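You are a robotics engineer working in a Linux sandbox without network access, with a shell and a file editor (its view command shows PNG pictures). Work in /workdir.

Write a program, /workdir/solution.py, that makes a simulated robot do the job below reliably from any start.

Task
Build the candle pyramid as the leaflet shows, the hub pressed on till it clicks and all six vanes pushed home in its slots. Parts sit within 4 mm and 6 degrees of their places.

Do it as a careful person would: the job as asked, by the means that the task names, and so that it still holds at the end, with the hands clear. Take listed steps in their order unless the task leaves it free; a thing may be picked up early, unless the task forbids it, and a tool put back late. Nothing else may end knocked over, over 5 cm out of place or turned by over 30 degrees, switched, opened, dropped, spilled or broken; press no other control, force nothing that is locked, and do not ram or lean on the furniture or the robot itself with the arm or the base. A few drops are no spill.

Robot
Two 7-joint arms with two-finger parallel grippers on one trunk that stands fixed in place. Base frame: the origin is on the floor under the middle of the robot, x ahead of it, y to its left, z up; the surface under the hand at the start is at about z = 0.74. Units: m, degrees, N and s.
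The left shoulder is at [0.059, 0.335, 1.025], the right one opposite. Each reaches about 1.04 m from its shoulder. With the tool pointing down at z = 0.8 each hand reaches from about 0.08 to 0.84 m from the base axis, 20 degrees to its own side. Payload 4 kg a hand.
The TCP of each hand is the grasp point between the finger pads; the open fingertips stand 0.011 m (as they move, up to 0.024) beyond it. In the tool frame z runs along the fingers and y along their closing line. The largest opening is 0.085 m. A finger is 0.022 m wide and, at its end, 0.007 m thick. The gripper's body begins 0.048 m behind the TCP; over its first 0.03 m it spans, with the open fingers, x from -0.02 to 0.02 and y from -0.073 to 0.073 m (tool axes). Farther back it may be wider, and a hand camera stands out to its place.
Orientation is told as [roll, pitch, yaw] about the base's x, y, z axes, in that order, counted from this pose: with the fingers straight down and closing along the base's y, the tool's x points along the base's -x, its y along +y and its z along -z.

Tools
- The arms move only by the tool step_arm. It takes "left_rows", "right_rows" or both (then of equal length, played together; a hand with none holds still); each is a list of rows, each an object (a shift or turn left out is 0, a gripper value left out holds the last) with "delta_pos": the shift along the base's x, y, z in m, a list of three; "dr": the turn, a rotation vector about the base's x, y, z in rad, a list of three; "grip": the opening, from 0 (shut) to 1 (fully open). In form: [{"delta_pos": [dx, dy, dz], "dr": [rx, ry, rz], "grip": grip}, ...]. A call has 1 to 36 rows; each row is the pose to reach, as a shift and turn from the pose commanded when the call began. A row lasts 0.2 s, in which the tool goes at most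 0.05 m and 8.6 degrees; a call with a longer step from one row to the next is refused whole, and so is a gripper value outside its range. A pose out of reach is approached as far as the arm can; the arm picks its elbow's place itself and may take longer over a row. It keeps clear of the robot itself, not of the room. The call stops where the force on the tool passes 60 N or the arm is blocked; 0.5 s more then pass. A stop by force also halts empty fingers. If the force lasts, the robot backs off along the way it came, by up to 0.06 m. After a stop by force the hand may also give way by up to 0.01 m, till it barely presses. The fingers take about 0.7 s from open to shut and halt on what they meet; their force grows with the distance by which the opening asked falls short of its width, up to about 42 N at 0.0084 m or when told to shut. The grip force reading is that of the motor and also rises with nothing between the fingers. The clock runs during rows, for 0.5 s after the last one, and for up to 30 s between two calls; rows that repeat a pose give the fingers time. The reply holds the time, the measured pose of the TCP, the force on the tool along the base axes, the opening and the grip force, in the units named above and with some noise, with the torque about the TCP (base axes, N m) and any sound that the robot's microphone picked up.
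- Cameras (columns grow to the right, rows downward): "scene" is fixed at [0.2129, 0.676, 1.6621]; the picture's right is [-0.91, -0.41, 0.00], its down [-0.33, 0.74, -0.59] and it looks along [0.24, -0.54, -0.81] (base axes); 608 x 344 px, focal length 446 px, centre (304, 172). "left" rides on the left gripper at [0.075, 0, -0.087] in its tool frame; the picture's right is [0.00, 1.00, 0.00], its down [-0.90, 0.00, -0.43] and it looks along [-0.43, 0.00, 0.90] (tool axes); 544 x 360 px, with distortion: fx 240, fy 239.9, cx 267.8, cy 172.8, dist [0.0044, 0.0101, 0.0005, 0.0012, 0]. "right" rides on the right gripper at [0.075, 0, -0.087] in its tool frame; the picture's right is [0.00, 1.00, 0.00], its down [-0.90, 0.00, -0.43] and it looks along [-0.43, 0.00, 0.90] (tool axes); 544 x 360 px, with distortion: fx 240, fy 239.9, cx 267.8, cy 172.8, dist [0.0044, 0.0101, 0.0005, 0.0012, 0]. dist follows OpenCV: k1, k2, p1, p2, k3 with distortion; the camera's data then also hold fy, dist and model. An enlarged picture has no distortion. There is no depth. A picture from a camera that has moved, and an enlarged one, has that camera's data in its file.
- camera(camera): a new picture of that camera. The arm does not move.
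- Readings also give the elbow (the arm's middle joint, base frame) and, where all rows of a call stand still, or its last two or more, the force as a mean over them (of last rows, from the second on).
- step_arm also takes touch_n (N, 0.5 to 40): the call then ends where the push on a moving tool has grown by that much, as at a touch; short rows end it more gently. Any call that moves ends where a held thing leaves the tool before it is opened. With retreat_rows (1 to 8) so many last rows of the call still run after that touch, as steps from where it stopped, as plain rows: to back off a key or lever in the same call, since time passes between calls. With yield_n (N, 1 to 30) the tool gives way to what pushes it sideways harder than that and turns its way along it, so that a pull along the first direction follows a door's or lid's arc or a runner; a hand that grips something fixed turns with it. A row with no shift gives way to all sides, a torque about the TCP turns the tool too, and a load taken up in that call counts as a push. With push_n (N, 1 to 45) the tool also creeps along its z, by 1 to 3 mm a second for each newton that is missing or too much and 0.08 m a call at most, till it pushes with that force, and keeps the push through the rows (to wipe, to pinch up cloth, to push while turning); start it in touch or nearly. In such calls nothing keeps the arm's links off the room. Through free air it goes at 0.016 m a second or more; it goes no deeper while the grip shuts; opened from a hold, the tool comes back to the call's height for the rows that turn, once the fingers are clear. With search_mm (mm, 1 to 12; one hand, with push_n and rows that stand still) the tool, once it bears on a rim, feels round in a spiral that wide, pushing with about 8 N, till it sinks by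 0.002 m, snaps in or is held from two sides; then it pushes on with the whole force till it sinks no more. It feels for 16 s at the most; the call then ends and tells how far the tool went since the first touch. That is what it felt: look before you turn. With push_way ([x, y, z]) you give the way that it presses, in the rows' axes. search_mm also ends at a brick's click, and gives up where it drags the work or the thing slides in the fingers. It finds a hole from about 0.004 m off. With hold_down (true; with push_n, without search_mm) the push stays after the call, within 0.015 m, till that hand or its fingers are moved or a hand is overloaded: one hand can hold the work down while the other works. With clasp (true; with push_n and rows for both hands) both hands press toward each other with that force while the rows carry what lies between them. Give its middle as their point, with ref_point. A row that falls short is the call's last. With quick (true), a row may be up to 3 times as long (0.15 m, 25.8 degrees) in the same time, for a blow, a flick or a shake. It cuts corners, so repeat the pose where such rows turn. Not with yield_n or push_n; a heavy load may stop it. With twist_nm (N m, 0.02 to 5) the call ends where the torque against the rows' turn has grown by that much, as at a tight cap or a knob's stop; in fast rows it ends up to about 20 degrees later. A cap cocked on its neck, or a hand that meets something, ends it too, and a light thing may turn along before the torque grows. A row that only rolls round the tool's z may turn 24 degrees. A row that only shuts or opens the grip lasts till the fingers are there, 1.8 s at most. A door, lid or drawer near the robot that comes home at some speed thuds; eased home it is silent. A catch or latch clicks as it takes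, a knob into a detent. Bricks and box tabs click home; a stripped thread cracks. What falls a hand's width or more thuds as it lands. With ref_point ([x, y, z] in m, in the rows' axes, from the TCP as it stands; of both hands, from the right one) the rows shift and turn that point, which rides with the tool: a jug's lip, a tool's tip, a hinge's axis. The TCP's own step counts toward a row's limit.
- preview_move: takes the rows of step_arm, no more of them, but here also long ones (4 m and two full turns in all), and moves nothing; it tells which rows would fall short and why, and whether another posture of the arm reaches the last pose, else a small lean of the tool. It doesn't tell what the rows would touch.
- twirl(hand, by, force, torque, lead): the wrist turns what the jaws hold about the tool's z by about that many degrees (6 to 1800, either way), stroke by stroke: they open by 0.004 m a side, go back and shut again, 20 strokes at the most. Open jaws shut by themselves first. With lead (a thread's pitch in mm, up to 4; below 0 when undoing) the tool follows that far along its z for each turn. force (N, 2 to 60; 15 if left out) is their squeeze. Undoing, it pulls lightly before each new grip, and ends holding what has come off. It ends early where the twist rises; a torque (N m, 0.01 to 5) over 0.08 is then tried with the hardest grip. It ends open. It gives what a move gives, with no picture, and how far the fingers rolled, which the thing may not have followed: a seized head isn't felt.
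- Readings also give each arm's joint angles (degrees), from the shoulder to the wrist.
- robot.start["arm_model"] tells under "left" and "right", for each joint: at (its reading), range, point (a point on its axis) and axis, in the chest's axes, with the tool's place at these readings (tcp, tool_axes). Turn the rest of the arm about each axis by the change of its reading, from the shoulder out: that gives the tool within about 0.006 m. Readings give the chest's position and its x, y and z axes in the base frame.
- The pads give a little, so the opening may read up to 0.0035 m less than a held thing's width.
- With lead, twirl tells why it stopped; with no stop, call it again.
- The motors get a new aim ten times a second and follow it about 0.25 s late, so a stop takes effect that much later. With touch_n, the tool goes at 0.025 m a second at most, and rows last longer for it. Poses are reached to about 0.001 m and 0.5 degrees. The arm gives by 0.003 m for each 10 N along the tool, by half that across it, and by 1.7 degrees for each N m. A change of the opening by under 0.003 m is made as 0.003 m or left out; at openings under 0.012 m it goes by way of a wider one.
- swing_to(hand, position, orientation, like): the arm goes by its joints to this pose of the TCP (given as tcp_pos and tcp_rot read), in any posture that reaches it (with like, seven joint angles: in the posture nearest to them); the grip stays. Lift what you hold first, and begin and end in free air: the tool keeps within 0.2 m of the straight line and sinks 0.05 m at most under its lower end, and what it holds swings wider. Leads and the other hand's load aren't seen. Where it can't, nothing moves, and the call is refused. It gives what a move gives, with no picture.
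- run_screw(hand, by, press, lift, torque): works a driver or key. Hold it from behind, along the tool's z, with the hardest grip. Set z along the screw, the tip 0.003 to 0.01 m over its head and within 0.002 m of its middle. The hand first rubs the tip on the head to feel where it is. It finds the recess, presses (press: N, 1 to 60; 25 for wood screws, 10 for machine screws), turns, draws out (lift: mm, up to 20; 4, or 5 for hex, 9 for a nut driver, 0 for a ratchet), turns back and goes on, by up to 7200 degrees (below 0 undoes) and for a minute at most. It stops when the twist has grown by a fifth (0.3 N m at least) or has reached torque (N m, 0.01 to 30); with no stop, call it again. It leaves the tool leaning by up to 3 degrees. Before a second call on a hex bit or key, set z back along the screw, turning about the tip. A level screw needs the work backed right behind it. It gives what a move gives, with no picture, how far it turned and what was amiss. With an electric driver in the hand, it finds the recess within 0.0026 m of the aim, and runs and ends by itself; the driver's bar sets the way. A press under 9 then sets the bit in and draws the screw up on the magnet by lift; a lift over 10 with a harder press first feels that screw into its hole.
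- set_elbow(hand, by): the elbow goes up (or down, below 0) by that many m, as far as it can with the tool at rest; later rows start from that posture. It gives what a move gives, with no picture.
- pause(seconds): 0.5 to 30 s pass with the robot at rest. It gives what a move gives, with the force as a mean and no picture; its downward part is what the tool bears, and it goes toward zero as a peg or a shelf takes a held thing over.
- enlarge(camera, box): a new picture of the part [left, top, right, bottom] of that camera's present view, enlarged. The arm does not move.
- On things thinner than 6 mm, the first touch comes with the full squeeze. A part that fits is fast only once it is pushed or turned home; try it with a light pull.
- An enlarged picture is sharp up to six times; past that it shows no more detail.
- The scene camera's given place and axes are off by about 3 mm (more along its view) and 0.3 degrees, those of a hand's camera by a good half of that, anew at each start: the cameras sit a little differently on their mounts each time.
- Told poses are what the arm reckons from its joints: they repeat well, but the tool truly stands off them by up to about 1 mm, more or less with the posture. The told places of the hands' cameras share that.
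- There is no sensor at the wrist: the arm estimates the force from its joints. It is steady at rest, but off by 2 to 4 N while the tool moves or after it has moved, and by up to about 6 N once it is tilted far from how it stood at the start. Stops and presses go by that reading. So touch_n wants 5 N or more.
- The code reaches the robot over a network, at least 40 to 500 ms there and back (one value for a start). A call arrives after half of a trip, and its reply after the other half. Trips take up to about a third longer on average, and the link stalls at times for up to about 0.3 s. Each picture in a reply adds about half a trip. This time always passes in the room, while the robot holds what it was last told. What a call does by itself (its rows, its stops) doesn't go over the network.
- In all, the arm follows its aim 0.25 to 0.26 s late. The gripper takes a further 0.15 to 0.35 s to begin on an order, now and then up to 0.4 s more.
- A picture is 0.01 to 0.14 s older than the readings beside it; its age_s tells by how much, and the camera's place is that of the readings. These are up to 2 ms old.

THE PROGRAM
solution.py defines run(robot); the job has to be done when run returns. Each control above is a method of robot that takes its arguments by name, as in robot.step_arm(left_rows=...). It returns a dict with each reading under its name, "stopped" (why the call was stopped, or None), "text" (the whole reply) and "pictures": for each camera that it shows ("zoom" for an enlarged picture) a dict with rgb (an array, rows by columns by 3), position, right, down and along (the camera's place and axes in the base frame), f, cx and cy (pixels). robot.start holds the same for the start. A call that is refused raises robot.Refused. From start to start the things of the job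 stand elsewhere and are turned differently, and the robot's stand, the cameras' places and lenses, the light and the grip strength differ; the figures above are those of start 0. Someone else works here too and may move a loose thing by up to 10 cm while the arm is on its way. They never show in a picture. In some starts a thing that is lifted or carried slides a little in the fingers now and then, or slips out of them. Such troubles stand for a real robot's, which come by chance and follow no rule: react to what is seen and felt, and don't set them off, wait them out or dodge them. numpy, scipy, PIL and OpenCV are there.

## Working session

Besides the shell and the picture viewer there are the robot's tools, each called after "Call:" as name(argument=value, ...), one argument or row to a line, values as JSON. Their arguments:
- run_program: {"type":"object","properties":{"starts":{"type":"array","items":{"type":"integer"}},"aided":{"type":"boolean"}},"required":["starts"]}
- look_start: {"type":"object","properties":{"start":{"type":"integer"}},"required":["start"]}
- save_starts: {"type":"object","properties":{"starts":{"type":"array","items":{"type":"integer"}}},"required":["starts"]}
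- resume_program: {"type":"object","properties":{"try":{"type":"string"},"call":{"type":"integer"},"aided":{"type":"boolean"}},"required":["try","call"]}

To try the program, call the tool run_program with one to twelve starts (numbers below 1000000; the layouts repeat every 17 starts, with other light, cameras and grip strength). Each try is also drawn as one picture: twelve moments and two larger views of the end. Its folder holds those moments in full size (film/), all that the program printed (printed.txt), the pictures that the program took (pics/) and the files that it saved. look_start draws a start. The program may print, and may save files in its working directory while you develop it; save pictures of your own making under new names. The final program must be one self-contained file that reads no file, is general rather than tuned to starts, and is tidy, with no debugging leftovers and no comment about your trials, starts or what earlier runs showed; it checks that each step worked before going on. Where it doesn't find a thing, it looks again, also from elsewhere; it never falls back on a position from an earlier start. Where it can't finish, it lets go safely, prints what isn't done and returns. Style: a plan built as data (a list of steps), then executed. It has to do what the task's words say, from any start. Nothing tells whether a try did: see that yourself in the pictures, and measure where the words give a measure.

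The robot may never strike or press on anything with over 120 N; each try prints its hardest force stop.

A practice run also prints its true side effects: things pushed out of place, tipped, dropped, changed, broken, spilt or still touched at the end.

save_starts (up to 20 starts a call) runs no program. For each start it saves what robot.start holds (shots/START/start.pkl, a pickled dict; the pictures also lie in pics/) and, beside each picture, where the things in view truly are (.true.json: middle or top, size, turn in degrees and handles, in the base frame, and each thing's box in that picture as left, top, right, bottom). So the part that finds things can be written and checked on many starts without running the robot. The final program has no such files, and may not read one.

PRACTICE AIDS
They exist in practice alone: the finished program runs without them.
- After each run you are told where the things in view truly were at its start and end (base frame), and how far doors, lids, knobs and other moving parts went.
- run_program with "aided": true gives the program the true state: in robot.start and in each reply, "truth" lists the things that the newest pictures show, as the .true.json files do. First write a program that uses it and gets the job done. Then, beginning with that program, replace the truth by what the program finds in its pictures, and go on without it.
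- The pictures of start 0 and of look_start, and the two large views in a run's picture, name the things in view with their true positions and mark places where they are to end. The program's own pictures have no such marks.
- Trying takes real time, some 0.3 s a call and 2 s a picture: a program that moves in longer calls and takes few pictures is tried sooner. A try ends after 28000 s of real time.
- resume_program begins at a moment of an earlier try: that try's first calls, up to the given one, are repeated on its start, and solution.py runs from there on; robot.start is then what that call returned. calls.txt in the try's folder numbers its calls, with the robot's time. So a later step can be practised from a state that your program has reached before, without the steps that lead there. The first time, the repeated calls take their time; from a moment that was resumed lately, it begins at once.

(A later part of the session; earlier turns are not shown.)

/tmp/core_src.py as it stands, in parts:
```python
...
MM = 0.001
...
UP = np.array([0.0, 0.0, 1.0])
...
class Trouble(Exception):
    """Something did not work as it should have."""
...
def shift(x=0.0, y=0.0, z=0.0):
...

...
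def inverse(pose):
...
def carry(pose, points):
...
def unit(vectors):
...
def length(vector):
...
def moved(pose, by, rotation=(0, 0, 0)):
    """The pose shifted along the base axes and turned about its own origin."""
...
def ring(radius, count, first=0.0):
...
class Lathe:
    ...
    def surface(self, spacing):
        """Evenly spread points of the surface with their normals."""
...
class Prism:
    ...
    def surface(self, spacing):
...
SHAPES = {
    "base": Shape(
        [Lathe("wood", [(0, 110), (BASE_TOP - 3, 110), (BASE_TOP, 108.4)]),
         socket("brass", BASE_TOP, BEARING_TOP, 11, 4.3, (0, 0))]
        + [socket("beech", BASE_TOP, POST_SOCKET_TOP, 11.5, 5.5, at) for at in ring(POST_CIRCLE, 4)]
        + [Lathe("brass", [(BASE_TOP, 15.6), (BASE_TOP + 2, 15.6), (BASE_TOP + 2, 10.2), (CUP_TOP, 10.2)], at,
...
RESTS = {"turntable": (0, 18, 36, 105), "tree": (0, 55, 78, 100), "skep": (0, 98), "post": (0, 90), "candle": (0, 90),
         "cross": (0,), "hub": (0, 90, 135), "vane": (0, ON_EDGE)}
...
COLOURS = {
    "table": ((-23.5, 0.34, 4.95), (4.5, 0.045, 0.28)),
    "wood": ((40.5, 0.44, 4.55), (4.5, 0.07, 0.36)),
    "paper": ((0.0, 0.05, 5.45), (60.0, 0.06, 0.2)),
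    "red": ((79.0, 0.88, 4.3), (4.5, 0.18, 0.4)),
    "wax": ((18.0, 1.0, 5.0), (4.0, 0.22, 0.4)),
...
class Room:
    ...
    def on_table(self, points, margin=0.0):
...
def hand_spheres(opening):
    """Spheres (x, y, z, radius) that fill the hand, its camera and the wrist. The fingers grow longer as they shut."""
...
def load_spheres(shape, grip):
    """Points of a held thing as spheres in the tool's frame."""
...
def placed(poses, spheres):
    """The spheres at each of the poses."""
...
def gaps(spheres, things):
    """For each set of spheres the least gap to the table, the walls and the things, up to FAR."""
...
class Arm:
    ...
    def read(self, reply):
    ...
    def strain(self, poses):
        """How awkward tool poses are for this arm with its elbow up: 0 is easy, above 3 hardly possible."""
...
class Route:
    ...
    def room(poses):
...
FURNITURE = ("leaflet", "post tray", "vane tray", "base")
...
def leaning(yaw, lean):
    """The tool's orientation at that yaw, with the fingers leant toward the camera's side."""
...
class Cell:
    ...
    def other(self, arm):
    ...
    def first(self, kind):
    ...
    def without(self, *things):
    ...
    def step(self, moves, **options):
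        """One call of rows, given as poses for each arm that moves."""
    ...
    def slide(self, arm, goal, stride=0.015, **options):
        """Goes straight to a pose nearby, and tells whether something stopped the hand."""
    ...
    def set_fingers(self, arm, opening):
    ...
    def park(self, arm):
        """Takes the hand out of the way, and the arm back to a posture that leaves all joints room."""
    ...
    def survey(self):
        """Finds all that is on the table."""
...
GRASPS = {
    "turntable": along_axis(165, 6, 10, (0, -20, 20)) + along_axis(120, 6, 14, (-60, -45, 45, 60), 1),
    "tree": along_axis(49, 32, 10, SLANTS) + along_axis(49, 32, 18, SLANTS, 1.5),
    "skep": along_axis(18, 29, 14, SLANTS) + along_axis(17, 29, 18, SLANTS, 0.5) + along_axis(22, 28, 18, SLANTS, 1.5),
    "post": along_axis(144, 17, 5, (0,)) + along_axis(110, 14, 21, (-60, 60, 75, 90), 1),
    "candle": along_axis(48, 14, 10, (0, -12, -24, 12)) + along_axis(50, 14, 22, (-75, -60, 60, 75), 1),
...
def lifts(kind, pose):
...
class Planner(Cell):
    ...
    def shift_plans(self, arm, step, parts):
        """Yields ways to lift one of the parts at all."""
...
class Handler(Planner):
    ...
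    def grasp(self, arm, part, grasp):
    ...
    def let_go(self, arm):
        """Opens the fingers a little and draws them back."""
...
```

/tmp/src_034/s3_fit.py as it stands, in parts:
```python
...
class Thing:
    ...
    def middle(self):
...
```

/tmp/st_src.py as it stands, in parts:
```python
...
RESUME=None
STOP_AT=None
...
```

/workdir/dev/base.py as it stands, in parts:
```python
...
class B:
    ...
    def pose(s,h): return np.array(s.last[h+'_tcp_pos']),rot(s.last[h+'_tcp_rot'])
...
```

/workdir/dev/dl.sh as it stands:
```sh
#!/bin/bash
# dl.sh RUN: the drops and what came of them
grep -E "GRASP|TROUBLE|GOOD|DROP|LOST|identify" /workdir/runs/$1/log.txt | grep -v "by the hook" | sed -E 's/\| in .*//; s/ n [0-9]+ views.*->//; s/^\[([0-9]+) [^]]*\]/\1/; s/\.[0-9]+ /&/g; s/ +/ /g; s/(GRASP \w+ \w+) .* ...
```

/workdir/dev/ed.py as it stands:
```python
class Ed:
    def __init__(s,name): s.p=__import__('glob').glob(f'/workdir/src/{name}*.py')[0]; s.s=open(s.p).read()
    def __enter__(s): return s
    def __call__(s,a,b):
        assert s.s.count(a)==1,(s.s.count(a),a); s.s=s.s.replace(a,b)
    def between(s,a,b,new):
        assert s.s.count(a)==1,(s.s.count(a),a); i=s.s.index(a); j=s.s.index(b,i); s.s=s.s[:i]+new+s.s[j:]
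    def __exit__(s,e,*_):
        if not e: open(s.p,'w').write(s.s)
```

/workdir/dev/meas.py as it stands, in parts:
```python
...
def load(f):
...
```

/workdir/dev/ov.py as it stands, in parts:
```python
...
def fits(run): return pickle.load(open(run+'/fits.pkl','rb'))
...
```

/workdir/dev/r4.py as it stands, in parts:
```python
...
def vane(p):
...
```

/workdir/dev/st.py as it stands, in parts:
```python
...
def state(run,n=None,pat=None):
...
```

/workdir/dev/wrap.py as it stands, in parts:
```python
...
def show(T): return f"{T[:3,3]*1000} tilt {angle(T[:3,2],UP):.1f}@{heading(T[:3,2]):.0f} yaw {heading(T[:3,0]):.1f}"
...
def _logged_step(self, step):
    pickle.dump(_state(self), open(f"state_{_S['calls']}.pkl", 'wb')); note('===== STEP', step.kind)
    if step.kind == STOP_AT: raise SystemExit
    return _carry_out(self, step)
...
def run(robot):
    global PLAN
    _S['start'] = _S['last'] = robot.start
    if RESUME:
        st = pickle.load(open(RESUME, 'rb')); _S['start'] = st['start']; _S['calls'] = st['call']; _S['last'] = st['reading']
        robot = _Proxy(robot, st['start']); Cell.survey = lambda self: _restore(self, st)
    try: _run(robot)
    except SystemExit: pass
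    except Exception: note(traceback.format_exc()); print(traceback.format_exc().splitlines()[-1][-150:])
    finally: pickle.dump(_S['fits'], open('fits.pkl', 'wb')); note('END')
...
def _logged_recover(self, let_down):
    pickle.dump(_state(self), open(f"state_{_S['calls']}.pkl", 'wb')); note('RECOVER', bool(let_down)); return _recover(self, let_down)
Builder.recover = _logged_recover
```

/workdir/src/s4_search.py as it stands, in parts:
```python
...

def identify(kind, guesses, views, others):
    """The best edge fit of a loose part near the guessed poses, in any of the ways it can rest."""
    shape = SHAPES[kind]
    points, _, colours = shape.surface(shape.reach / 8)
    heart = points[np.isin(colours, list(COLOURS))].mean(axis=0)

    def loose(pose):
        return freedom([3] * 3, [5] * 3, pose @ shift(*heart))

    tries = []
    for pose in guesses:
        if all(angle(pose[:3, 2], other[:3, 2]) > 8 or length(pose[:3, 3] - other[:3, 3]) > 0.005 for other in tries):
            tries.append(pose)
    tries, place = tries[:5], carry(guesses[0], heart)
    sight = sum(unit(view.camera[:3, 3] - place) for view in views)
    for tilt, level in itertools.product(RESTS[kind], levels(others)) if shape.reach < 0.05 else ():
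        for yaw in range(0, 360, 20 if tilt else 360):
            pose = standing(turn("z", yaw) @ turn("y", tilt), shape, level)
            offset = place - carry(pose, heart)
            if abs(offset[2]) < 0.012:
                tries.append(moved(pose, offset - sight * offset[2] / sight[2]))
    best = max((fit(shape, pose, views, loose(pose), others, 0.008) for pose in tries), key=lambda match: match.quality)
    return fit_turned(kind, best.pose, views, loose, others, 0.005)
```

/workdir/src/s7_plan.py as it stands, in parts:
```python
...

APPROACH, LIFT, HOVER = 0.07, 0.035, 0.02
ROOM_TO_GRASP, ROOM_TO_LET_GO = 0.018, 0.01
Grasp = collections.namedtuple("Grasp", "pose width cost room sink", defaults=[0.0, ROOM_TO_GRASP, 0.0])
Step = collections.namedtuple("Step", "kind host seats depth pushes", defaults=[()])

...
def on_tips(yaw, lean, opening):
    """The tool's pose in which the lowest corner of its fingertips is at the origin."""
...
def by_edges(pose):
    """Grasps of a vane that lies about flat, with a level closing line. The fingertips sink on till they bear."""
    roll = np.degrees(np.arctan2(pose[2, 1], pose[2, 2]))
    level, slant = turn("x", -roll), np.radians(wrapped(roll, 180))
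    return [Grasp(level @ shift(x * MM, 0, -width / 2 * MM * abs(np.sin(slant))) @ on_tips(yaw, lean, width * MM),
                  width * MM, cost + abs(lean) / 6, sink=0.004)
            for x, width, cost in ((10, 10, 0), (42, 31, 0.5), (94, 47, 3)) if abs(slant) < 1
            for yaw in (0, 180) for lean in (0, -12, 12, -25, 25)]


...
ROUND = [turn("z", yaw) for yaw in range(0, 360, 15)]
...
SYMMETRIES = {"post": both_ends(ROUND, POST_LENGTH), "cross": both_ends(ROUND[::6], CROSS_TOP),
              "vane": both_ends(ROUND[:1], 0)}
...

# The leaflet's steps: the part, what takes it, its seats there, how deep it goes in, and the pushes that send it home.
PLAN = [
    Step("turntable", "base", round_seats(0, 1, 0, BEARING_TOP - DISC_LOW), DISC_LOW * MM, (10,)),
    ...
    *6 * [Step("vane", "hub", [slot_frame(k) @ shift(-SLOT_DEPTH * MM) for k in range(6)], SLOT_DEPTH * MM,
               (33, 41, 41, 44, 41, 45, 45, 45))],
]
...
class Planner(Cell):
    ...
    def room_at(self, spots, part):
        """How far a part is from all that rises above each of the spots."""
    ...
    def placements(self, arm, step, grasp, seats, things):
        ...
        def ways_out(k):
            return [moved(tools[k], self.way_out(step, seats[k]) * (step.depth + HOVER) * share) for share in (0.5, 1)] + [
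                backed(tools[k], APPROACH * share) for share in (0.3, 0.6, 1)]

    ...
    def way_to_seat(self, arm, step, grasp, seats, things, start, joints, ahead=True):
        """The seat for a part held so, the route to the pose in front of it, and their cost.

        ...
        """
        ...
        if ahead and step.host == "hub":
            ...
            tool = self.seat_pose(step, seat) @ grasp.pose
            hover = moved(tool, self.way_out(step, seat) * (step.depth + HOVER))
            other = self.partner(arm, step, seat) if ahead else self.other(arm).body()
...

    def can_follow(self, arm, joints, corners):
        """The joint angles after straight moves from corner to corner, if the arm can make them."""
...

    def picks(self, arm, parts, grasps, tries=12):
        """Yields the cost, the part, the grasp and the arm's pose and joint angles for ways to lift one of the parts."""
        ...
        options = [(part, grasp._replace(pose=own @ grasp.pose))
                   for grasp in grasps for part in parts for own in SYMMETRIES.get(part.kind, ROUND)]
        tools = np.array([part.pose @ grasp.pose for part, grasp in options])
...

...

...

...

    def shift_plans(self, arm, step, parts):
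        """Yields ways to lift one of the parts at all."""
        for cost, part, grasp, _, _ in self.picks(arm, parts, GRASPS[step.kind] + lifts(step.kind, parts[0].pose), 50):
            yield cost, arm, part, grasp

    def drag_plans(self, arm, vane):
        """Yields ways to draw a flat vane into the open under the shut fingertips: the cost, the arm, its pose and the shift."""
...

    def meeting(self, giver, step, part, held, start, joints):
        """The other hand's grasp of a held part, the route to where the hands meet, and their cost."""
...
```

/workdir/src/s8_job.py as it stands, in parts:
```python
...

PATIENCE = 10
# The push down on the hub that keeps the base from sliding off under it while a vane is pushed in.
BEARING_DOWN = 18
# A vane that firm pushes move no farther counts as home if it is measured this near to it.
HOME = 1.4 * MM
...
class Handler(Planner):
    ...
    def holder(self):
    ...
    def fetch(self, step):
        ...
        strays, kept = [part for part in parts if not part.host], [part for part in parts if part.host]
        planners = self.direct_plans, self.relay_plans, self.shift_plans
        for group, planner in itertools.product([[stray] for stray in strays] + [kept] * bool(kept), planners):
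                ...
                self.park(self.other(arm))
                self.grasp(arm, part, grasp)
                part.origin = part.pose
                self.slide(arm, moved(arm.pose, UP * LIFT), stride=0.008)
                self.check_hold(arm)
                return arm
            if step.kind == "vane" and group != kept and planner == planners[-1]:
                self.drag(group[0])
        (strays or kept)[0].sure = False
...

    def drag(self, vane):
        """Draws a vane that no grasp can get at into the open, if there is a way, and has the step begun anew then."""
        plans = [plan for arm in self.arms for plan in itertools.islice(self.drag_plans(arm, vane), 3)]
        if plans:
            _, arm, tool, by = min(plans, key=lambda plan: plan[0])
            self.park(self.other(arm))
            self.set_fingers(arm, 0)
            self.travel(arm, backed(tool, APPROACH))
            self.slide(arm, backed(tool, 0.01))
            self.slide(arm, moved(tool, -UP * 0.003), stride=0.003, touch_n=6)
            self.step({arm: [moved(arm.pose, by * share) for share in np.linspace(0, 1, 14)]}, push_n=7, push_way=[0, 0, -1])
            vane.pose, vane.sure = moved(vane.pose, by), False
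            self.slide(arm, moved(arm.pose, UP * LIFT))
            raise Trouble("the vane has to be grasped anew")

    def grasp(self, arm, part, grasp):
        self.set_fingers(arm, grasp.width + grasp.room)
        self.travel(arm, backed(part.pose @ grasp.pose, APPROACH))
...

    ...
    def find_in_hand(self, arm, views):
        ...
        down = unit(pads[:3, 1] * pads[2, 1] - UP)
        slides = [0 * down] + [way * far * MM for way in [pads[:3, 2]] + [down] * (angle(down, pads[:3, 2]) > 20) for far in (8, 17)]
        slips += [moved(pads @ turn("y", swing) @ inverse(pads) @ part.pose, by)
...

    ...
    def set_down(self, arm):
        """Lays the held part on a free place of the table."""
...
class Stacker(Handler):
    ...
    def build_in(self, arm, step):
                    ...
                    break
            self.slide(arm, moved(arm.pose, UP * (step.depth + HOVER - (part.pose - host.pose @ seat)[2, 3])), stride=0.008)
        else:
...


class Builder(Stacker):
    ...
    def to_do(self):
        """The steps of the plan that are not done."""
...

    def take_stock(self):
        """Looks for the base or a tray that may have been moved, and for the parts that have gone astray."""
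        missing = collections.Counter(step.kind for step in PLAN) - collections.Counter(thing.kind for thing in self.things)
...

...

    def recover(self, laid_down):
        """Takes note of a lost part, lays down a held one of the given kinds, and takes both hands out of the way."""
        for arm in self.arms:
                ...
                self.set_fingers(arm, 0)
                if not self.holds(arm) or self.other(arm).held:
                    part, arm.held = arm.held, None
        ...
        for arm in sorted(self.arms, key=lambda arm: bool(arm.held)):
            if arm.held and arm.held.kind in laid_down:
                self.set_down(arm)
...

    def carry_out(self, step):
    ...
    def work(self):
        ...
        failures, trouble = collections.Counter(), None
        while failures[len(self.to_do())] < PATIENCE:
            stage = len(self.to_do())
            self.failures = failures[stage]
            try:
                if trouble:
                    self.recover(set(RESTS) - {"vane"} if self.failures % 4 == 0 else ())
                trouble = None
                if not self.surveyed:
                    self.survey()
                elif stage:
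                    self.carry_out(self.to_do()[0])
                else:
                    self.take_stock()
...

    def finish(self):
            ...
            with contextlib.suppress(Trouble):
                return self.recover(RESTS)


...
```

```bash
cd /workdir/dev && cat > e6.py <<'E'
from ed import Ed
with Ed('s4') as r:
    r('''def identify(kind, guesses, views, others):
    """The best edge fit of a loose part near the guessed poses, in any of the ways it can rest."""
    shape = SHAPES[kind]
    points, _, colours = shape.surface(shape.reach / 8)
    heart = points[np.isin(colours, list(COLOURS))].mean(axis=0)
''','''def heart_of(shape):
    """The middle of a shape's coloured surface."""
    points, _, colours = shape.surface(shape.reach / 8)
    return points[np.isin(colours, list(COLOURS))].mean(axis=0)


def identify(kind, guesses, views, others):
    """The best edge fit of a loose part near the guessed poses, in any of the ways it can rest."""
    shape, heart = SHAPES[kind], heart_of(SHAPES[kind])
''')
with Ed('s7') as r:
    r('APPROACH, LIFT, HOVER = 0.07, 0.035, 0.02','APPROACH, LIFT = 0.07, 0.035')
    r('"kind host seats depth pushes", defaults=[()])','"kind host seats depth pushes hover", defaults=[(), 0.034])')
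    r('''# The leaflet's steps: the part, what takes it, its seats there, how deep it goes in, and the pushes that send it home.
''','''# The leaflet's steps: the part, what takes it, its seats there, how deep it goes in, the pushes that send it home,
# and how far in front of the seat it is sighted.
''')
    r('(33, 41, 41, 44, 41, 45, 45, 45))]','(33, 41, 41, 44, 41, 45, 45, 45), hover=0.02)]')
    r('(step.depth + HOVER) * share','(step.depth + step.hover) * share')
    r('(step.depth + HOVER))','(step.depth + step.hover))')
    r('''    """Grasps of a vane that lies about flat, with a level closing line. The fingertips sink on till they bear."""''',
      '''    """Grasps of a vane that lies about flat, with a level closing line. The fingertips sink on till they bear.

    Where it is propped up, they reach farther round it.
    """''')
    r('''    return [Grasp(level @ shift(x * MM, 0, -width / 2 * MM * abs(np.sin(slant))) @ on_tips(yaw, lean, width * MM),
                  width * MM, cost + abs(lean) / 6, sink=0.004)
            for x, width, cost in ((10, 10, 0), (42, 31, 0.5), (94, 47, 3)) if abs(slant) < 1
            for yaw in (0, 180) for lean in (0, -12, 12, -25, 25)]''',
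      '''    return [Grasp(level @ shift(x * MM, 0, -(width / 2 * abs(np.sin(slant)) + deeper) * MM) @ on_tips(yaw, lean, width * MM),
                  width * MM, cost + abs(lean) / 6 + (not deeper), sink=0.004)
            for x, width, cost in ((10, 10, 0), (42, 31, 0.5), (94, 47, 3)) if abs(slant) < 1
            for yaw in (0, 180) for lean in (0, -12, 12, -25, 25) for deeper in (0, 4)]''')
    r('def picks(self, arm, parts, grasps, tries=12):','def picks(self, arm, parts, grasps, tries=12, turns=None):')
    r('for grasp in grasps for part in parts for own in SYMMETRIES.get(part.kind, ROUND)]','for grasp in grasps for part in parts for own in turns or SYMMETRIES.get(part.kind, ROUND)]')
    s=open('/workdir/src/s7_plan.py').read(); a=s.index('    def drag_plans'); b=s.index('    def meeting')
    r(s[a:b],'''    def drag_plans(self, arm, part):
        """Yields ways to draw a lying part into the open under the shut fingertips: the cost, the arm, its pose, its shift, the part's.

        Sideways a round part rolls, half as far as the hand goes and no farther than the fingertips are wide.
        """
        heart, points = carry(part.pose, heart_of(part.shape)), carry(part.pose, part.shape.surface(0.003)[0])
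        top = np.r_[heart[:2], points[cdist([heart[:2]], points[:, :2])[0] < 0.008, 2].max() + MM]
        shifts = np.array([(x, y, 0) for distance in (0.03, 0.06, 0.09) for x, y in ring(distance, 16)])
        rolls, leans = 0 * shifts, (0, -20, 20, -40, 40)
        if part.kind not in ("vane", "cross") and abs(part.pose[2, 2]) < 0.5:
            along, leans = unit(part.pose[:3, 2] * [1, 1, 0]), (0, -12, 12)
            rolls = np.outer(np.tile([-0.008, 0, 0.008], 7), np.cross(UP, along))
            shifts = np.outer(np.repeat(np.arange(-3, 4) * 0.03, 3), along) + rolls
        touches = [Grasp(inverse(part.pose) @ shift(*(top - roll / 2)) @ on_tips(yaw, lean, 0), 0, abs(lean) / 20, 0)
                   for roll in [0 * top] for yaw in range(0, 360, 30) for lean in leans]
        ends = heart + shifts
        costs = (np.min([[arm.strain((shift(*end) @ leaning(yaw, 0))[None])[0] for end in ends] for yaw in (0, 90)], axis=0)
                 + 20 * ~(self.room.on_table(ends, 0.06) & shifts.any(axis=1))
                 - 40 * self.room_at(ends, part).clip(None, 0.1) + self.rng.random(len(ends)))
        for cost, _, touch, lifted, joints in self.picks(arm, [part], touches, turns=ROUND[:1]):
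            outline = np.r_[hand_spheres(0), load_spheres(part.shape, inverse(touch.pose))]
            for k in np.argsort(costs)[:30]:
                tool, by = moved(part.pose @ touch.pose, -rolls[k] / 2), shifts[k] + rolls[k]
                way = np.array([moved(tool, by * share + UP * 0.002) for share in np.linspace(0.3, 1, 12)])
                if gaps(placed(way, outline), self.without(part)).min() > 0 and self.can_follow(arm, joints, [lifted, tool, way[-1]]):
                    yield cost + costs[k], arm, tool, by, shifts[k]
                    break

'''.replace('''shift(*(top - roll / 2)) @ on_tips(yaw, lean, 0), 0, abs(lean) / 20, 0)
                   for roll in [0 * top] for yaw''','''shift(*top) @ on_tips(yaw, lean, 0), 0, abs(lean) / 20, 0)
                   for yaw'''))
with Ed('s8') as r:
    r('''                self.grasp(arm, part, grasp)
                part.origin = part.pose
                self.slide(arm, moved(arm.pose, UP * LIFT), stride=0.008)
                self.check_hold(arm)
                return arm
            if step.kind == "vane" and group != kept and planner == planners[-1]:
''','''                self.grasp(arm, part, grasp)
                self.lift(arm)
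                return arm
            if group != kept and planner == planners[-1]:
''')
    r('''    def drag(self, vane):
        """Draws a vane that no grasp can get at into the open, if there is a way, and has the step begun anew then."""
        plans = [plan for arm in self.arms for plan in itertools.islice(self.drag_plans(arm, vane), 3)]
        if plans:
            _, arm, tool, by = min(plans, key=lambda plan: plan[0])
''','''    def lift(self, arm):
        """Lifts the held part. One that slides till it hangs by its thin end is put back for a better grasp."""
        part, tool, opening = arm.held, arm.pose, arm.opening
        part.origin = part.pose
        self.slide(arm, moved(tool, UP * LIFT), stride=0.008)
        self.check_hold(arm)
        if arm.opening < opening - 0.004 and not self.failures:
            self.slide(arm, tool, stride=0.005, touch_n=6)
            part.pose, part.sure = part.origin, False
            self.let_go(arm)
            raise Trouble(f"the {part.kind} has slid in the fingers")

    def drag(self, part):
        """Draws a part that no grasp can get at into the open, if there is a way, and has the step begun anew then."""
        plans = [plan for arm in self.arms for plan in itertools.islice(self.drag_plans(arm, part), 3)]
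        if plans:
            _, arm, tool, by, gone = min(plans, key=lambda plan: plan[0])
''')
    r('''            vane.pose, vane.sure = moved(vane.pose, by), False
            self.slide(arm, moved(arm.pose, UP * LIFT))
            raise Trouble("the vane has to be grasped anew")''','''            part.pose, part.sure = moved(part.pose, gone), False
            self.slide(arm, moved(arm.pose, UP * LIFT), stride=0.006)
            raise Trouble(f"the {part.kind} has to be grasped anew")''')
    r('''        self.set_fingers(arm, 0)
        arm.held, arm.grip, arm.width, part.host = part, inverse(grasp.pose), grasp.width, None
        self.check_hold(arm)

    @staticmethod
    def holds(arm):
        return max(arm.width - 0.009, 0.0012) < arm.opening < arm.width + 0.006

    def check_hold(self, arm):
        if not self.holds(arm):
''','''        self.set_fingers(arm, 0)
        if not max(grasp.width - 0.009, EMPTY) < arm.opening < grasp.width + 0.006:
            part.sure = False
            self.let_go(arm)
            raise Trouble(f"the fingers missed the {part.kind}")
        arm.held, arm.grip, arm.width, part.host = part, inverse(grasp.pose), grasp.width, None

    @staticmethod
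    def check_hold(arm):
        if arm.opening < EMPTY:
''')
    r('if not self.holds(arm) or self.other(arm).held:','if arm.opening < EMPTY or self.other(arm).held:')
    r('''PATIENCE = 10
''','''PATIENCE = 10
# Shut fingers that stand no wider than this hold nothing.
EMPTY = 1.2 * MM
''')
    r('for far in (8, 17)]','for far in (8, 17, 26)]')
    r('UP * (step.depth + HOVER - ','UP * (step.depth + step.hover - ')
E
python3 e6.py; grep -n "HOVER\|holds(" ../src/*.py fake.py wrap.py; cat > dg.py <<'E'
from st import *
for run,pat,kind in (('035_start67','no grasp of the skep','skep'),('035_start63','no grasp of the skep','skep')):
    b=state(run,pat=pat); p=b.first(kind); print(run,show(p.pose))
    for arm in b.arms:
        t=time.time()
        for c,a,tool,by,gone in itertools.islice(b.drag_plans(arm,p),3): print(' ',a.side,'%.1f'%c,show(tool),by*1000,gone*1000)
        print('  %.1fs'%(time.time()-t))
E
python3 dg.py
```

```text
035_start67 [458.89  -4.3  771.42] tilt 98.3@41 yaw 75.2
  left 0.2 [473.02  13.12 809.23] tilt 180.0@-165 yaw -60.0 [-57.82 -70.8    0.  ] [-63.04 -64.73   0.  ]
  left 0.3 [473.02  13.12 809.23] tilt 180.0@-148 yaw -30.0 [-57.82 -70.8    0.  ] [-63.04 -64.73   0.  ]
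  left 0.2 [473.02  13.12 809.23] tilt 180.0@-141 yaw -90.0 [-57.82 -70.8    0.  ] [-63.04 -64.73   0.  ]
  0.1s
  right -0.7 [473.02  13.12 809.23] tilt 180.0@-80 yaw 120.0 [-57.82 -70.8    0.  ] [-63.04 -64.73   0.  ]
  right -0.7 [473.02  13.12 809.23] tilt 180.0@-165 yaw -60.0 [-57.82 -70.8    0.  ] [-63.04 -64.73   0.  ]
  right -0.7 [473.02  13.12 809.23] tilt 180.0@-148 yaw -30.0 [-57.82 -70.8    0.  ] [-63.04 -64.73   0.  ]
  0.1s
035_start63 [400.14 379.73 771.53] tilt 98.5@-79 yaw 99.7
  0.8s
  0.6s
```

```bash
cd /workdir/dev && cat > dg2.py <<'E'
from st import *
b=state('035_start63',pat='no grasp of the skep'); part=b.first('skep')
heart, points = carry(part.pose, heart_of(part.shape)), carry(part.pose, part.shape.surface(0.003)[0])
top_ = np.r_[heart[:2], points[cdist([heart[:2]], points[:, :2])[0] < 0.008, 2].max() + MM]
print(top_*1000,[(t.kind,((t.pose[:3,3]-top_)*1000).round().tolist()) for t in b.things if length((t.pose[:3,3]-top_)[:2])<0.12])
for lean in (0,-12,12,-25,25,-40,40):
    T=np.array([shift(*top_)@on_tips(y,lean,0) for y in range(0,360,30)])
    print(lean,(gaps(placed(T,hand_spheres(0)),b.without(part))*1000).round().astype(int),b.arms[0].strain(T).round().astype(int))
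E
python3 dg2.py
```

```text
[404.25 358.07 785.32] [('post', [58.0, 61.0, -29.0]), ('post', [62.0, -2.0, -29.0]), ('post', [67.0, -66.0, -29.0]), ('candle', [-27.0, 55.0, -30.0]), ('candle', [-23.0, -9.0, -30.0]), ('candle', [-18.0, -73.0, -30.0]), ('post tray', [65.0, -34.0, -30.0]), ('skep', [-4.0, 22.0, -14.0])]
0 [ -9   4   1 -12  -8  -9 -18 -11 -16 -12  -6  -2] [3 1 0 0 0 0 0 0 0 0 0 0]
-12 [  3   4   2 -13 -13 -13 -19 -15 -14 -12  -6  -1] [4 1 0 0 0 0 0 0 0 0 0 1]
12 [-25  -4  -4 -12  -6  -5 -28  -6  -9 -13  -3  -3] [3 1 0 0 0 1 2 1 0 0 0 1]
-25 [ -7  -5  -5  -6 -16 -21 -37 -17 -15   1  -3  -8] [4 3 1 0 0 0 0 0 0 0 0 2]
25 [-37 -17 -15   1  -3  -8  -7  -5  -5  -6 -16 -21] [3 2 1 0 0 3 7 4 1 0 0 2]
-40 [ -7  -7  -6 -12 -31 -25 -31 -26 -31 -10   1  -6] [18  9  1  0  0  0  0  0  0  0  0  5]
40 [-31 -26 -31 -10   1  -6  -7  -7  -6  -3 -24 -25] [ 3  2  1  1  2  8 21 10  3  1  1  2]
```

```bash
cd /workdir/dev && cat > e6.py <<'E'
from ed import Ed
with Ed('s7') as r:
    r('''            rolls = np.outer(np.tile([-0.008, 0, 0.008], 7), np.cross(UP, along))
            shifts = np.outer(np.repeat(np.arange(-3, 4) * 0.03, 3), along) + rolls
''','''            rolls = np.outer(np.tile([-0.008, 0, 0.008], 7), np.cross(UP, along))
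            shifts = np.outer(np.repeat(np.arange(-3, 4) * 0.016, 3), along) + rolls
''')
    r('''    def shift_plans(self, arm, step, parts):
        """Yields ways to lift one of the parts at all."""
        for cost, part, grasp, _, _ in self.picks(arm, parts, GRASPS[step.kind] + lifts(step.kind, parts[0].pose), 50):
''','''    def shift_plans(self, arm, _, parts):
        """Yields ways to lift one of the parts at all."""
        for cost, part, grasp, _, _ in self.picks(arm, parts, GRASPS[parts[0].kind] + lifts(parts[0].kind, parts[0].pose), 50):
''')
with Ed('s8') as r:
    s=open('/workdir/src/s8_job.py').read(); a=s.index('        planners = self.direct_plans'); b=s.index('    def lift(')
    r(s[a:b],'''        for group in [[stray] for stray in strays] + [kept] * bool(kept):
            if any(self.pick_up(planner, step, group) for planner in (self.direct_plans, self.relay_plans, self.shift_plans)):
                return self.holder()
            if group != kept and (self.failures < 6 or self.failures % 2):
                self.drag(group[0])
        if strays:
            self.clear_round(strays[0])
        (strays or kept)[0].sure = False
        raise Trouble(f"no grasp of the {step.kind} is free")

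    def pick_up(self, planner, step, parts):
        """Lifts one of the parts by the best of a planner's ways, and tells whether there was one."""
        plans = [plan for arm in self.arms for plan in itertools.islice(planner(arm, step, parts), 2)]
        if plans:
            _, arm, part, grasp = min(plans, key=lambda plan: plan[0])
            self.park(self.other(arm))
            self.grasp(arm, part, grasp)
            self.lift(arm)
        return bool(plans)

''')
    r('''            self.step({arm: [moved(arm.pose, by * share) for share in np.linspace(0, 1, 14)]}, push_n=7, push_way=[0, 0, -1])
''','''            shares = np.linspace(0, 1, 4 + int(length(by) / 0.008))
            self.step({arm: [moved(arm.pose, by * share) for share in shares]}, push_n=7, push_way=[0, 0, -1])
''')
    r('''    def grasp(self, arm, part, grasp):
''','''    def clear_round(self, part):
        """Takes the nearest part of a tray that may be in the way of a stray one aside, and has the step begun anew then."""
        apart = {thing: length((thing.middle() - part.middle())[:2]) for thing in self.things if thing.host and not thing.built}
        for thing in sorted(apart, key=apart.get):
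            if apart[thing] < 0.07 + part.shape.reach and self.pick_up(self.shift_plans, None, [thing]):
                self.set_down(self.holder())
                raise Trouble(f"the {part.kind} has to be grasped anew")

    def grasp(self, arm, part, grasp):
''')
    r('''    def recover(self, laid_down):
        """Takes note of a lost part, lays down a held one of the given kinds, and takes both hands out of the way."""''',
      '''    def recover(self, wanted):
        """Takes note of a lost part, lays down a held one unless it is of the wanted kind, and takes both hands out of the way."""''')
    r('if arm.held and arm.held.kind in laid_down:','if arm.held and arm.held.kind != wanted:')
    r('''            stage = len(self.to_do())
            self.failures = failures[stage]
            try:
                if trouble:
                    self.recover(set(RESTS) - {"vane"} if self.failures % 4 == 0 else ())
                trouble = None
                if not self.surveyed:
                    self.survey()
                elif stage:
                    self.carry_out(self.to_do()[0])
''','''            steps, stage = self.to_do(), self.stage()
            self.failures = failures[stage]
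            try:
                if trouble:
                    self.recover(steps[0].kind if steps and (self.failures % 4 or steps[0].kind == "vane") else None)
                trouble = None
                if not self.surveyed:
                    self.survey()
                elif steps:
                    self.carry_out(steps[0])
''')
    r('while failures[len(self.to_do())] < PATIENCE:','while failures[self.stage()] < PATIENCE:')
    r('''    def take_stock(self):
''','''    def stage(self):
        return self.surveyed, len(self.to_do())

    def take_stock(self):
''')
    r('return self.recover(RESTS)','return self.recover(None)')
    r('PATIENCE = 10','PATIENCE = 12')
E
python3 e6.py; sed -i "s/note('RECOVER', bool(let_down))/note('RECOVER', let_down)/" wrap.py; cat fake.py | head -70; sed -n 9,22p ../src/s3_fit.py
```

```text
"""offline planner test (vision is stubbed): fake.py SEED.. (random layouts; s<SEED> adds strays) or STATE.pkl"""
import sys,glob,os,pickle
os.environ['OMP_NUM_THREADS']=os.environ['OPENBLAS_NUM_THREADS']='1'
src=''.join(open(f).read() for f in sorted(glob.glob('/workdir/src/s*.py')))+"\nRESUME=None\nSTOP_AT=None\nSKIP=True\n"+open('/workdir/dev/wrap.py').read()
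exec(compile(src,'/tmp/fake_src.py','exec')); open('/tmp/fake_src.py','w').write(src)
class Fake:
    class Refused(Exception): pass
    def __init__(s,st):
        s.start=st['start']; s.r=dict(st['reading']); s.arms={h:Arm(s.start,h) for h in('left','right')}; s.t=0; s.b=None
        for a in s.arms.values(): a.read(s.r)
    def reply(s,stop=None):
        for h,a in s.arms.items():
            s.r[h+'_tcp_pos']=a.pose[:3,3].round(4).tolist(); s.r[h+'_tcp_rot']=Rotation.from_matrix((a.pose@FINGERS_DOWN)[:3,:3]).as_euler('xyz',degrees=True).round(2).tolist()
            s.r[h+'_joint angles']=np.degrees(a.joints).tolist(); s.r[h+'_gripper_width']=a.opening
        return dict(s.r,stopped=stop,text='',time=s.t,heard='snap')
    def step_arm(s,touch_n=None,**k):
        stop=None
        for h,a in s.arms.items():
            rows=k.get(h+'_rows')
            if not rows: continue
            assert len(rows)<=36,len(rows)
            P=[moved(a.pose,np.array(r.get('delta_pos',[0,0,0.])),r.get('dr',[0,0,0])) for r in rows]
            for p,q in zip([a.pose]+P,P):
                by,ro=between(p,q); assert length(by)<=0.05 and length(ro)<=np.radians(8.6),(by,ro)
            s.t+=0.2*len(rows)+0.7
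            if 'grip' in rows[0]:
                g=rows[0]['grip']; m=s.b.arms[h=='right']; a.opening=g*WIDEST if g else m.width if m.held else s.b.closing
            fine=[x for p,q in zip([a.pose]+P,P) for x in (blend(p,q,.5),q)]
            a.limits=a.limits+[-.06,.06]; f=a.follow(a.joints,fine); a.limits=a.limits-[-.06,.06]
            if f is None: stop='cannot follow'; note('TROUBLE (fake) cannot follow',h,'in',' < '.join(x.name for x in traceback.extract_stack()[-5::-1])[:70])
            else:
                a.joints,a.pose=f[0],P[-1]
                o=s.arms['left' if h=='right' else 'right']
                if len(k)==1 or touch_n:
                    g=between_bodies(placed(np.array(fine),hand_spheres(a.opening)),o.body()).min()
                    if g<0.001: note('TROUBLE (fake) hands %.0f mm'%(g*1000),'in',' < '.join(x.name for x in traceback.extract_stack()[-5::-1])[:70])
        return s.reply(stop)
    def swing_to(s,hand,position,orientation,like):
        a=s.arms[hand]; a.joints=np.radians(like); a.pose=a.posture(a.joints)[0]; s.t+=2; return s.reply()
def blend(p,q,t): by,ro=between(p,q); return moved(p,by*t,ro*t)
class V: n=0
def fake_look(self,arm,points=None):
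    v=V(); v.camera=arm.pose@arm.mount; _S['views']+=1; return v
Cell.look=fake_look
def fit(shape,pose,*a,**k): return Match(pose,0.9,200,np.eye(6))
def fit_turned(kind,pose,*a,**k): return Match(pose,0.9,200,np.eye(6))
def identify(kind,guesses,*a,**k): return Match(guesses[0],0.9,200,np.eye(6))
def search(*a,**k): return []
Cell.locate=lambda self,thing,views: setattr(thing,'sure',True)
Builder.bear_down=lambda *a: None
_g=Builder.grasp
def _grasp2(self,arm,part,grasp):
    self.closing=grasp.width; r=_g(self,arm,part,grasp); self.closing=0.018; return r
Builder.grasp=_grasp2
def lying(kind,rng,box,things):
    for _ in range(300):
        pose=turn('y',rng.choice(RESTS[kind]))@turn('z',rng.uniform(0,360))
        pose=turn('z',rng.uniform(0,360))@(turn('x',rng.choice([0,180])) if kind=='vane' else pose)
        pose=standing(moved(pose,np.r_[rng.uniform(*box),1]-carry(pose,SHAPES[kind].middle)),SHAPES[kind],TABLE+0.0005)
        sph=load_spheres(SHAPES[kind],pose); sph[:,2]+=0.002
        if gaps(sph[None],things)[0]>0.0002: return pose
def layout(seed,strays,real=False):
    rng=np.random.default_rng(seed); U=rng.uniform
    if real: T=[Thing(k,p) for kk in FURNITURE for k,p,h in pickle.load(open(f'/workdir/dev/lay/lay{seed%100}.pkl','rb')) if k==kk]
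    while not real:
        T=[Thing('leaflet',upright(U(.65,.75),U(-.13,.09),TABLE,U(-8,8))),Thing('post tray',upright(U(.38,.52),U(.22,.38),TABLE,U(-105,-78))),
           Thing('vane tray',upright(U(.45,.6),U(-.45,-.27),TABLE,U(-115,-70))),Thing('base',upright(U(.36,.56),U(-.12,.07),TABLE,U(0,360)))]
        def sp(t): s=load_spheres(t.shape,t.pose); s[:,2]=s[:,2].clip(TABLE+0.009); return s
        ok=all(cdist(sp(a)[:,:2],sp(b)[:,:2]).min()>0.02 for a,b in itertools.combinations(T,2)) and all(sp(t)[:,0].min()>0.22 for t in T)
        if ok: break
class Thing:
    """Something on the table: its kind, its pose, what carries it, and whether it has been built in."""

    def __init__(self, kind, pose, shape=None, host=None):
        self.kind, self.pose, self.shape, self.host = kind, pose, shape or SHAPES[kind], host
        self.built, self.sure, self.origin = False, True, None

    def middle(self):
        return carry(self.pose, self.shape.middle)

    def corners(self):
        return carry(self.pose, self.shape.corners)
```

```bash
cd /workdir/dev && python3 - <<'E'
from ov import *
import collections
Q=collections.defaultdict(list)
for run in sorted(glob.glob('/workdir/runs/03[0145]_start*')):
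    best={}
    for f in fits(run):
        if f['kind'] in FURNITURE and f['tag']=='fit' and len(f['views'])>4: best[f['kind'],f['call']]=max(best.get((f['kind'],f['call']),0),f['q'])
    for k in FURNITURE:
        c=[c for kk,c in best if kk==k]
        if c: Q[k].append(round(best[k,min(c)],2))
for k in Q: print(k,sorted(Q[k])[:12])
E
(python3 fake.py s3 s4 s5 > /tmp/a.txt 2>&1 & python3 fake.py 1 2 L6 > /tmp/b.txt 2>&1; wait); cat /tmp/a.txt /tmp/b.txt | cut -c1-200
```

```text
leaflet [0.11, 0.53, 0.53, 0.53, 0.55, 0.55, 0.56, 0.57, 0.58, 0.58, 0.59, 0.59]
post tray [0.31, 0.32, 0.34, 0.35, 0.35, 0.35, 0.36, 0.37, 0.37, 0.38, 0.38, 0.38]
vane tray [0.31, 0.35, 0.36, 0.36, 0.36, 0.36, 0.37, 0.37, 0.38, 0.39, 0.4, 0.4]
base [0.34, 0.41, 0.41, 0.42, 0.42, 0.43, 0.43, 0.44, 0.44, 0.44, 0.45, 0.46]
s3 ok sim 1818s cpu 112s grasps 20
    1x skep: the skep has to be grasped anew: hand_over < carry_out < work < trial < wor
s4 ok sim 1765s cpu 59s grasps 19
s5 ok sim 1787s cpu 91s grasps 20
1 ok sim 1780s cpu 91s grasps 19
2 ok sim 1808s cpu 108s grasps 19
L6 ok sim 1809s cpu 80s grasps 19
```

```bash
cd /workdir/dev && cat > e6.py <<'E'
from ed import Ed
with Ed('s6') as r:
    r('''            guesses = [max(fits, key=lambda match: match.quality + 0.03 * (match is fits[0])).pose]
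''','''            best = max(fits, key=lambda match: match.quality + 0.03 * (match is fits[0]))
            if best.quality < 0.2 and not self.surveyed and self.failures < 3:
                raise Trouble(f"the {thing.kind} is not where it seemed to be")
            guesses = [best.pose]
''')
E
python3 e6.py; cat ../build.py; python3 - <<'E'
s=open('/workdir/dev/wrap.py').read()
s=s.replace("st = pickle.load(open(RESUME, 'rb')); _S['start']","st = min((pickle.load(open(f, 'rb')) for f in RESUME.split(',')), key=lambda st: abs(st['reading']['time'] - robot.start['time'])); _S['start']")
s=s.replace("if step.kind == STOP_AT: raise SystemExit","if step.kind == STOP_AT or (STOP_AT == 'next' and len(self.to_do()) < _S.setdefault('stage', len(self.to_do()))): raise SystemExit")
open('/workdir/dev/wrap.py','w').write(s)
E
cd ..; for s in 62 63 66 67; do echo $s; grep -A12 -E "DROP.*(vane|skep)|did not get through" runs/035_start$s/log.txt | grep -m1 "===== STEP"; done; ls runs/035_start6{3,7}/state_1*
```

```text
"""build.py [final] [resume=PATH] [stop=KIND] [extra=FILE]"""
import sys,glob,os
a=dict(x.split('=') if '=' in x else (x,1) for x in sys.argv[1:])
s=''.join(open(f).read() for f in sorted(glob.glob('/workdir/src/s*.py')))
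if 'final' in a: s=''.join(l for l in s.splitlines(True) if not l.strip().startswith('note('))
else:
    s+=f"\nRESUME={os.path.abspath(a['resume']) if 'resume' in a else None!r}\nSTOP_AT={a.get('stop')!r}\nSKIP=True\n"+open('/workdir/dev/wrap.py').read()
    if 'extra' in a: s+=open(a['extra']).read()
compile(s,'solution.py','exec'); open('/workdir/solution.py','w').write(s); print(len(s.splitlines()),'lines')
62
63
[119 287s c70] ===== STEP skep
66
67
[113 228s c24] ===== STEP skep
runs/035_start63/state_115.pkl
runs/035_start63/state_119.pkl
runs/035_start63/state_144.pkl
runs/035_start63/state_145.pkl
runs/035_start63/state_153.pkl
runs/035_start63/state_156.pkl
runs/035_start63/state_164.pkl
runs/035_start63/state_165.pkl
runs/035_start63/state_174.pkl
runs/035_start63/state_177.pkl
runs/035_start63/state_185.pkl
runs/035_start63/state_187.pkl
runs/035_start63/state_196.pkl
runs/035_start63/state_197.pkl
runs/035_start67/state_109.pkl
runs/035_start67/state_113.pkl
runs/035_start67/state_140.pkl
runs/035_start67/state_143.pkl
runs/035_start67/state_151.pkl
runs/035_start67/state_152.pkl
runs/035_start67/state_160.pkl
runs/035_start67/state_161.pkl
runs/035_start67/state_170.pkl
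runs/035_start67/state_173.pkl
runs/035_start67/state_182.pkl
runs/035_start67/state_184.pkl
runs/035_start67/state_194.pkl
runs/035_start67/state_195.pkl
```

```bash
cd /workdir && for s in 62 66; do awk '/DROP.*vane/{f=1} f' runs/035_start$s/log.txt | grep -m1 "===== STEP"; done; sed -i "s|{os.path.abspath(a\['resume'\]) if 'resume' in a else None!r}|{','.join(map(os.path.abspath,a['resume'].split(','))) if 'resume' in a else None!r}|" build.py; python3 build.py resume=runs/035_start63/state_119.pkl,runs/035_start67/state_113.pkl stop=next; grep -n "^RESUME" solution.py
```

```text
[708 1480s c104] ===== STEP vane
[602 1097s c65] ===== STEP vane
2546 lines
2438:RESUME='/workdir/runs/035_start63/state_119.pkl,/workdir/runs/035_start67/state_113.pkl'
```

Call:
resume_program(
  try="035_start67",
  call=113,
)

```text
start 67: the program ran to its end; ended at 351 s after 62 calls; force stops 0; side effects: none; picture: runs/036_start67/film.png
truly, at the start (base frame, m): pyramid base middle [0.561, 0.065, 0.758], turned 4.0 degrees; pyramid turntable middle [0.559, 0.443, 0.861], turned -84.0 degrees; skep figure middle [0.646, 0.406, 0.762], turned 60.0 degrees; apple tree figure middle [0.498, 0.526, 0.773], turned 54.0 degrees; turned post middle [0.451, 0.464, 0.844], turned -84.0 degrees; beeswax candle middle [0.367, 0.456, 0.79], turned -84.0 degrees; turned post middle [0.458, 0.4, 0.844], turned -84.0 degrees; beeswax candle middle [0.373, 0.392, 0.79], turned -84.0 degrees; turned post middle [0.464, 0.337, 0.844], turned -84.0 degrees; beeswax candle middle [0.379, 0.328, 0.79], turned -84.0 degrees; turned post middle [0.47, 0.273, 0.844], turned -84.0 degrees; beeswax candle middle [0.386, 0.265, 0.79], turned -84.0 degrees; pyramid cross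 middle [0.536, -0.312, 0.77], turned -103.0 degrees; pyramid vane middle [0.463, -0.19, 0.771], turned -103.0 degrees; pyramid vane middle [0.435, -0.312, 0.771], turned -103.0 degrees; pyramid vane middle [0.418, -0.18, 0.771], turned -103.0 degrees
truly, at the end (base frame, m): pyramid base middle [0.561, 0.065, 0.758], turned 4.0 degrees; pyramid turntable middle [0.561, 0.065, 0.862], turned -68.0 degrees; skep figure middle [0.572, 0.037, 0.805], turned -165.0 degrees; apple tree figure middle [0.55, 0.093, 0.815], turned 15.0 degrees; turned post middle [0.451, 0.464, 0.844], turned -84.0 degrees; beeswax candle middle [0.367, 0.456, 0.79], turned -84.0 degrees; turned post middle [0.458, 0.4, 0.844], turned -84.0 degrees; beeswax candle middle [0.373, 0.392, 0.79], turned -84.0 degrees; turned post middle [0.464, 0.337, 0.844], turned -84.0 degrees; beeswax candle middle [0.379, 0.328, 0.79], turned -84.0 degrees; turned post middle [0.47, 0.273, 0.844], turned -84.0 degrees; beeswax candle middle [0.386, 0.265, 0.79], turned -84.0 degrees; pyramid cross middle [0.536, -0.312, 0.77], turned -103.0 degrees; pyramid vane middle [0.463, -0.19, 0.771], turned -103.0 degrees; pyramid vane middle [0.435, -0.312, 0.771], turned -103.0 degrees; pyramid vane middle [0.418, -0.18, 0.771], turned -103.0 degrees
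```

Call:
resume_program(
  try="035_start63",
  call=119,
)

```text
start 63: the program ran to its end; ended at 576 s after 120 calls; force stops 0; side effects: advent post0 is still touched; picture: runs/037_start63/film.png
truly, at the start (base frame, m): pyramid base middle [0.52, 0.037, 0.758], turned -97.0 degrees; pyramid turntable middle [0.612, 0.336, 0.859], turned 18.0 degrees; skep figure middle [0.322, 0.498, 0.762], turned -177.0 degrees; apple tree figure middle [0.437, 0.471, 0.773], turned -127.0 degrees; turned post middle [0.46, 0.419, 0.844], turned -86.0 degrees; beeswax candle middle [0.375, 0.413, 0.79], turned -86.0 degrees; turned post middle [0.465, 0.355, 0.844], turned -86.0 degrees; beeswax candle middle [0.38, 0.349, 0.79], turned -86.0 degrees; turned post middle [0.47, 0.292, 0.844], turned -86.0 degrees; beeswax candle middle [0.385, 0.285, 0.79], turned -86.0 degrees; turned post middle [0.475, 0.228, 0.844], turned -86.0 degrees; beeswax candle middle [0.39, 0.221, 0.79], turned -86.0 degrees; pyramid cross middle [0.515, -0.34, 0.77], turned -110.0 degrees; pyramid vane middle [0.458, -0.211, 0.771], turned -110.0 degrees; pyramid vane middle [0.415, -0.328, 0.771], turned -110.0 degrees; pyramid vane middle [0.413, -0.195, 0.771], turned -110.0 degrees
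truly, at the end (base frame, m): pyramid base middle [0.52, 0.037, 0.758], turned -97.0 degrees; pyramid turntable middle [0.521, 0.037, 0.862], turned 82.0 degrees; skep figure middle [0.404, 0.359, 0.768], turned 7.0 degrees; apple tree figure middle [0.525, 0.066, 0.815], turned -149.0 degrees; turned post middle [0.461, 0.42, 0.879], turned -86.0 degrees; beeswax candle middle [0.595, 0.575, 0.775], turned 100.0 degrees; turned post middle [0.441, 0.664, 0.749], turned -76.0 degrees; beeswax candle middle [0.519, 0.615, 0.775], turned -162.0 degrees; turned post middle [0.47, 0.292, 0.844], turned -86.0 degrees; beeswax candle middle [0.432, 0.607, 0.775], turned -156.0 degrees; turned post middle [0.475, 0.228, 0.844], turned -86.0 degrees; beeswax candle middle [0.39, 0.221, 0.79], turned -86.0 degrees; pyramid cross middle [0.515, -0.34, 0.77], turned -110.0 degrees; pyramid vane middle [0.458, -0.211, 0.771], turned -110.0 degrees; pyramid vane middle [0.415, -0.328, 0.771], turned -110.0 degrees; pyramid vane middle [0.413, -0.195, 0.771], turned -110.0 degrees
Given up: there is no free way for the post.
Not done: 1 x skep, 4 x post, 1 x cross, 4 x candle, 1 x hub, 6 x vane
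```

```bash
cd /workdir; dev/dl.sh 036_start67 | cut -c1-700;  dev/dl.sh 037_start63 | cut -c1-2600
```

```text
 | 141 id skep q 0.79 [459 -4.12 771] tilt 98@41 yaw -139 | 147 !skep has to be grasped anew  | 159 id skep q 0.58 [440 -13 741] tilt 35@44 yaw 95 | 159 GRASP right skep lean 10 vs axis 30 cost 1.2 room 18
 | 149 id skep q 0.58 [400 379 771] tilt 98@-79 yaw 100 | 149 GRASP left candle lean 0 vs axis 0 cost 0.0 room 18 | 161 !skep has to be grasped anew  | 168 GRASP left candle lean 0 vs axis 0 cost 0.0 room 18 | 180 !skep has to be grasped anew  | 186 GRASP left post lean 0 vs axis 0 cost 0.0 room 18 | 199 !skep has to be grasped anew  | 205 GRASP left candle lean 0 vs axis 0 cost 0.0 room 18 | 216 !skep has to be grasped anew  | 222 GRASP left post lean 0 vs axis 0 cost 0.0 room 18 | 229 TROUBLE there is no free way for the post  | 230 TROUBLE there is no free way for the post  | 231 TROUBLE there is no free way for the post  | 232 TROUBLE there is no free way for the post  | 233 TROUBLE there is no free way for the post  | 234 TROUBLE there is no free way for the post  | 235 TROUBLE there is no free way for the post  | 236 TROUBLE there is no free way for the post  | 237 TROUBLE there is no free way for the post  | 238 TROUBLE there is no free way for the post  | 239 TROUBLE there is no free way for the post 
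```

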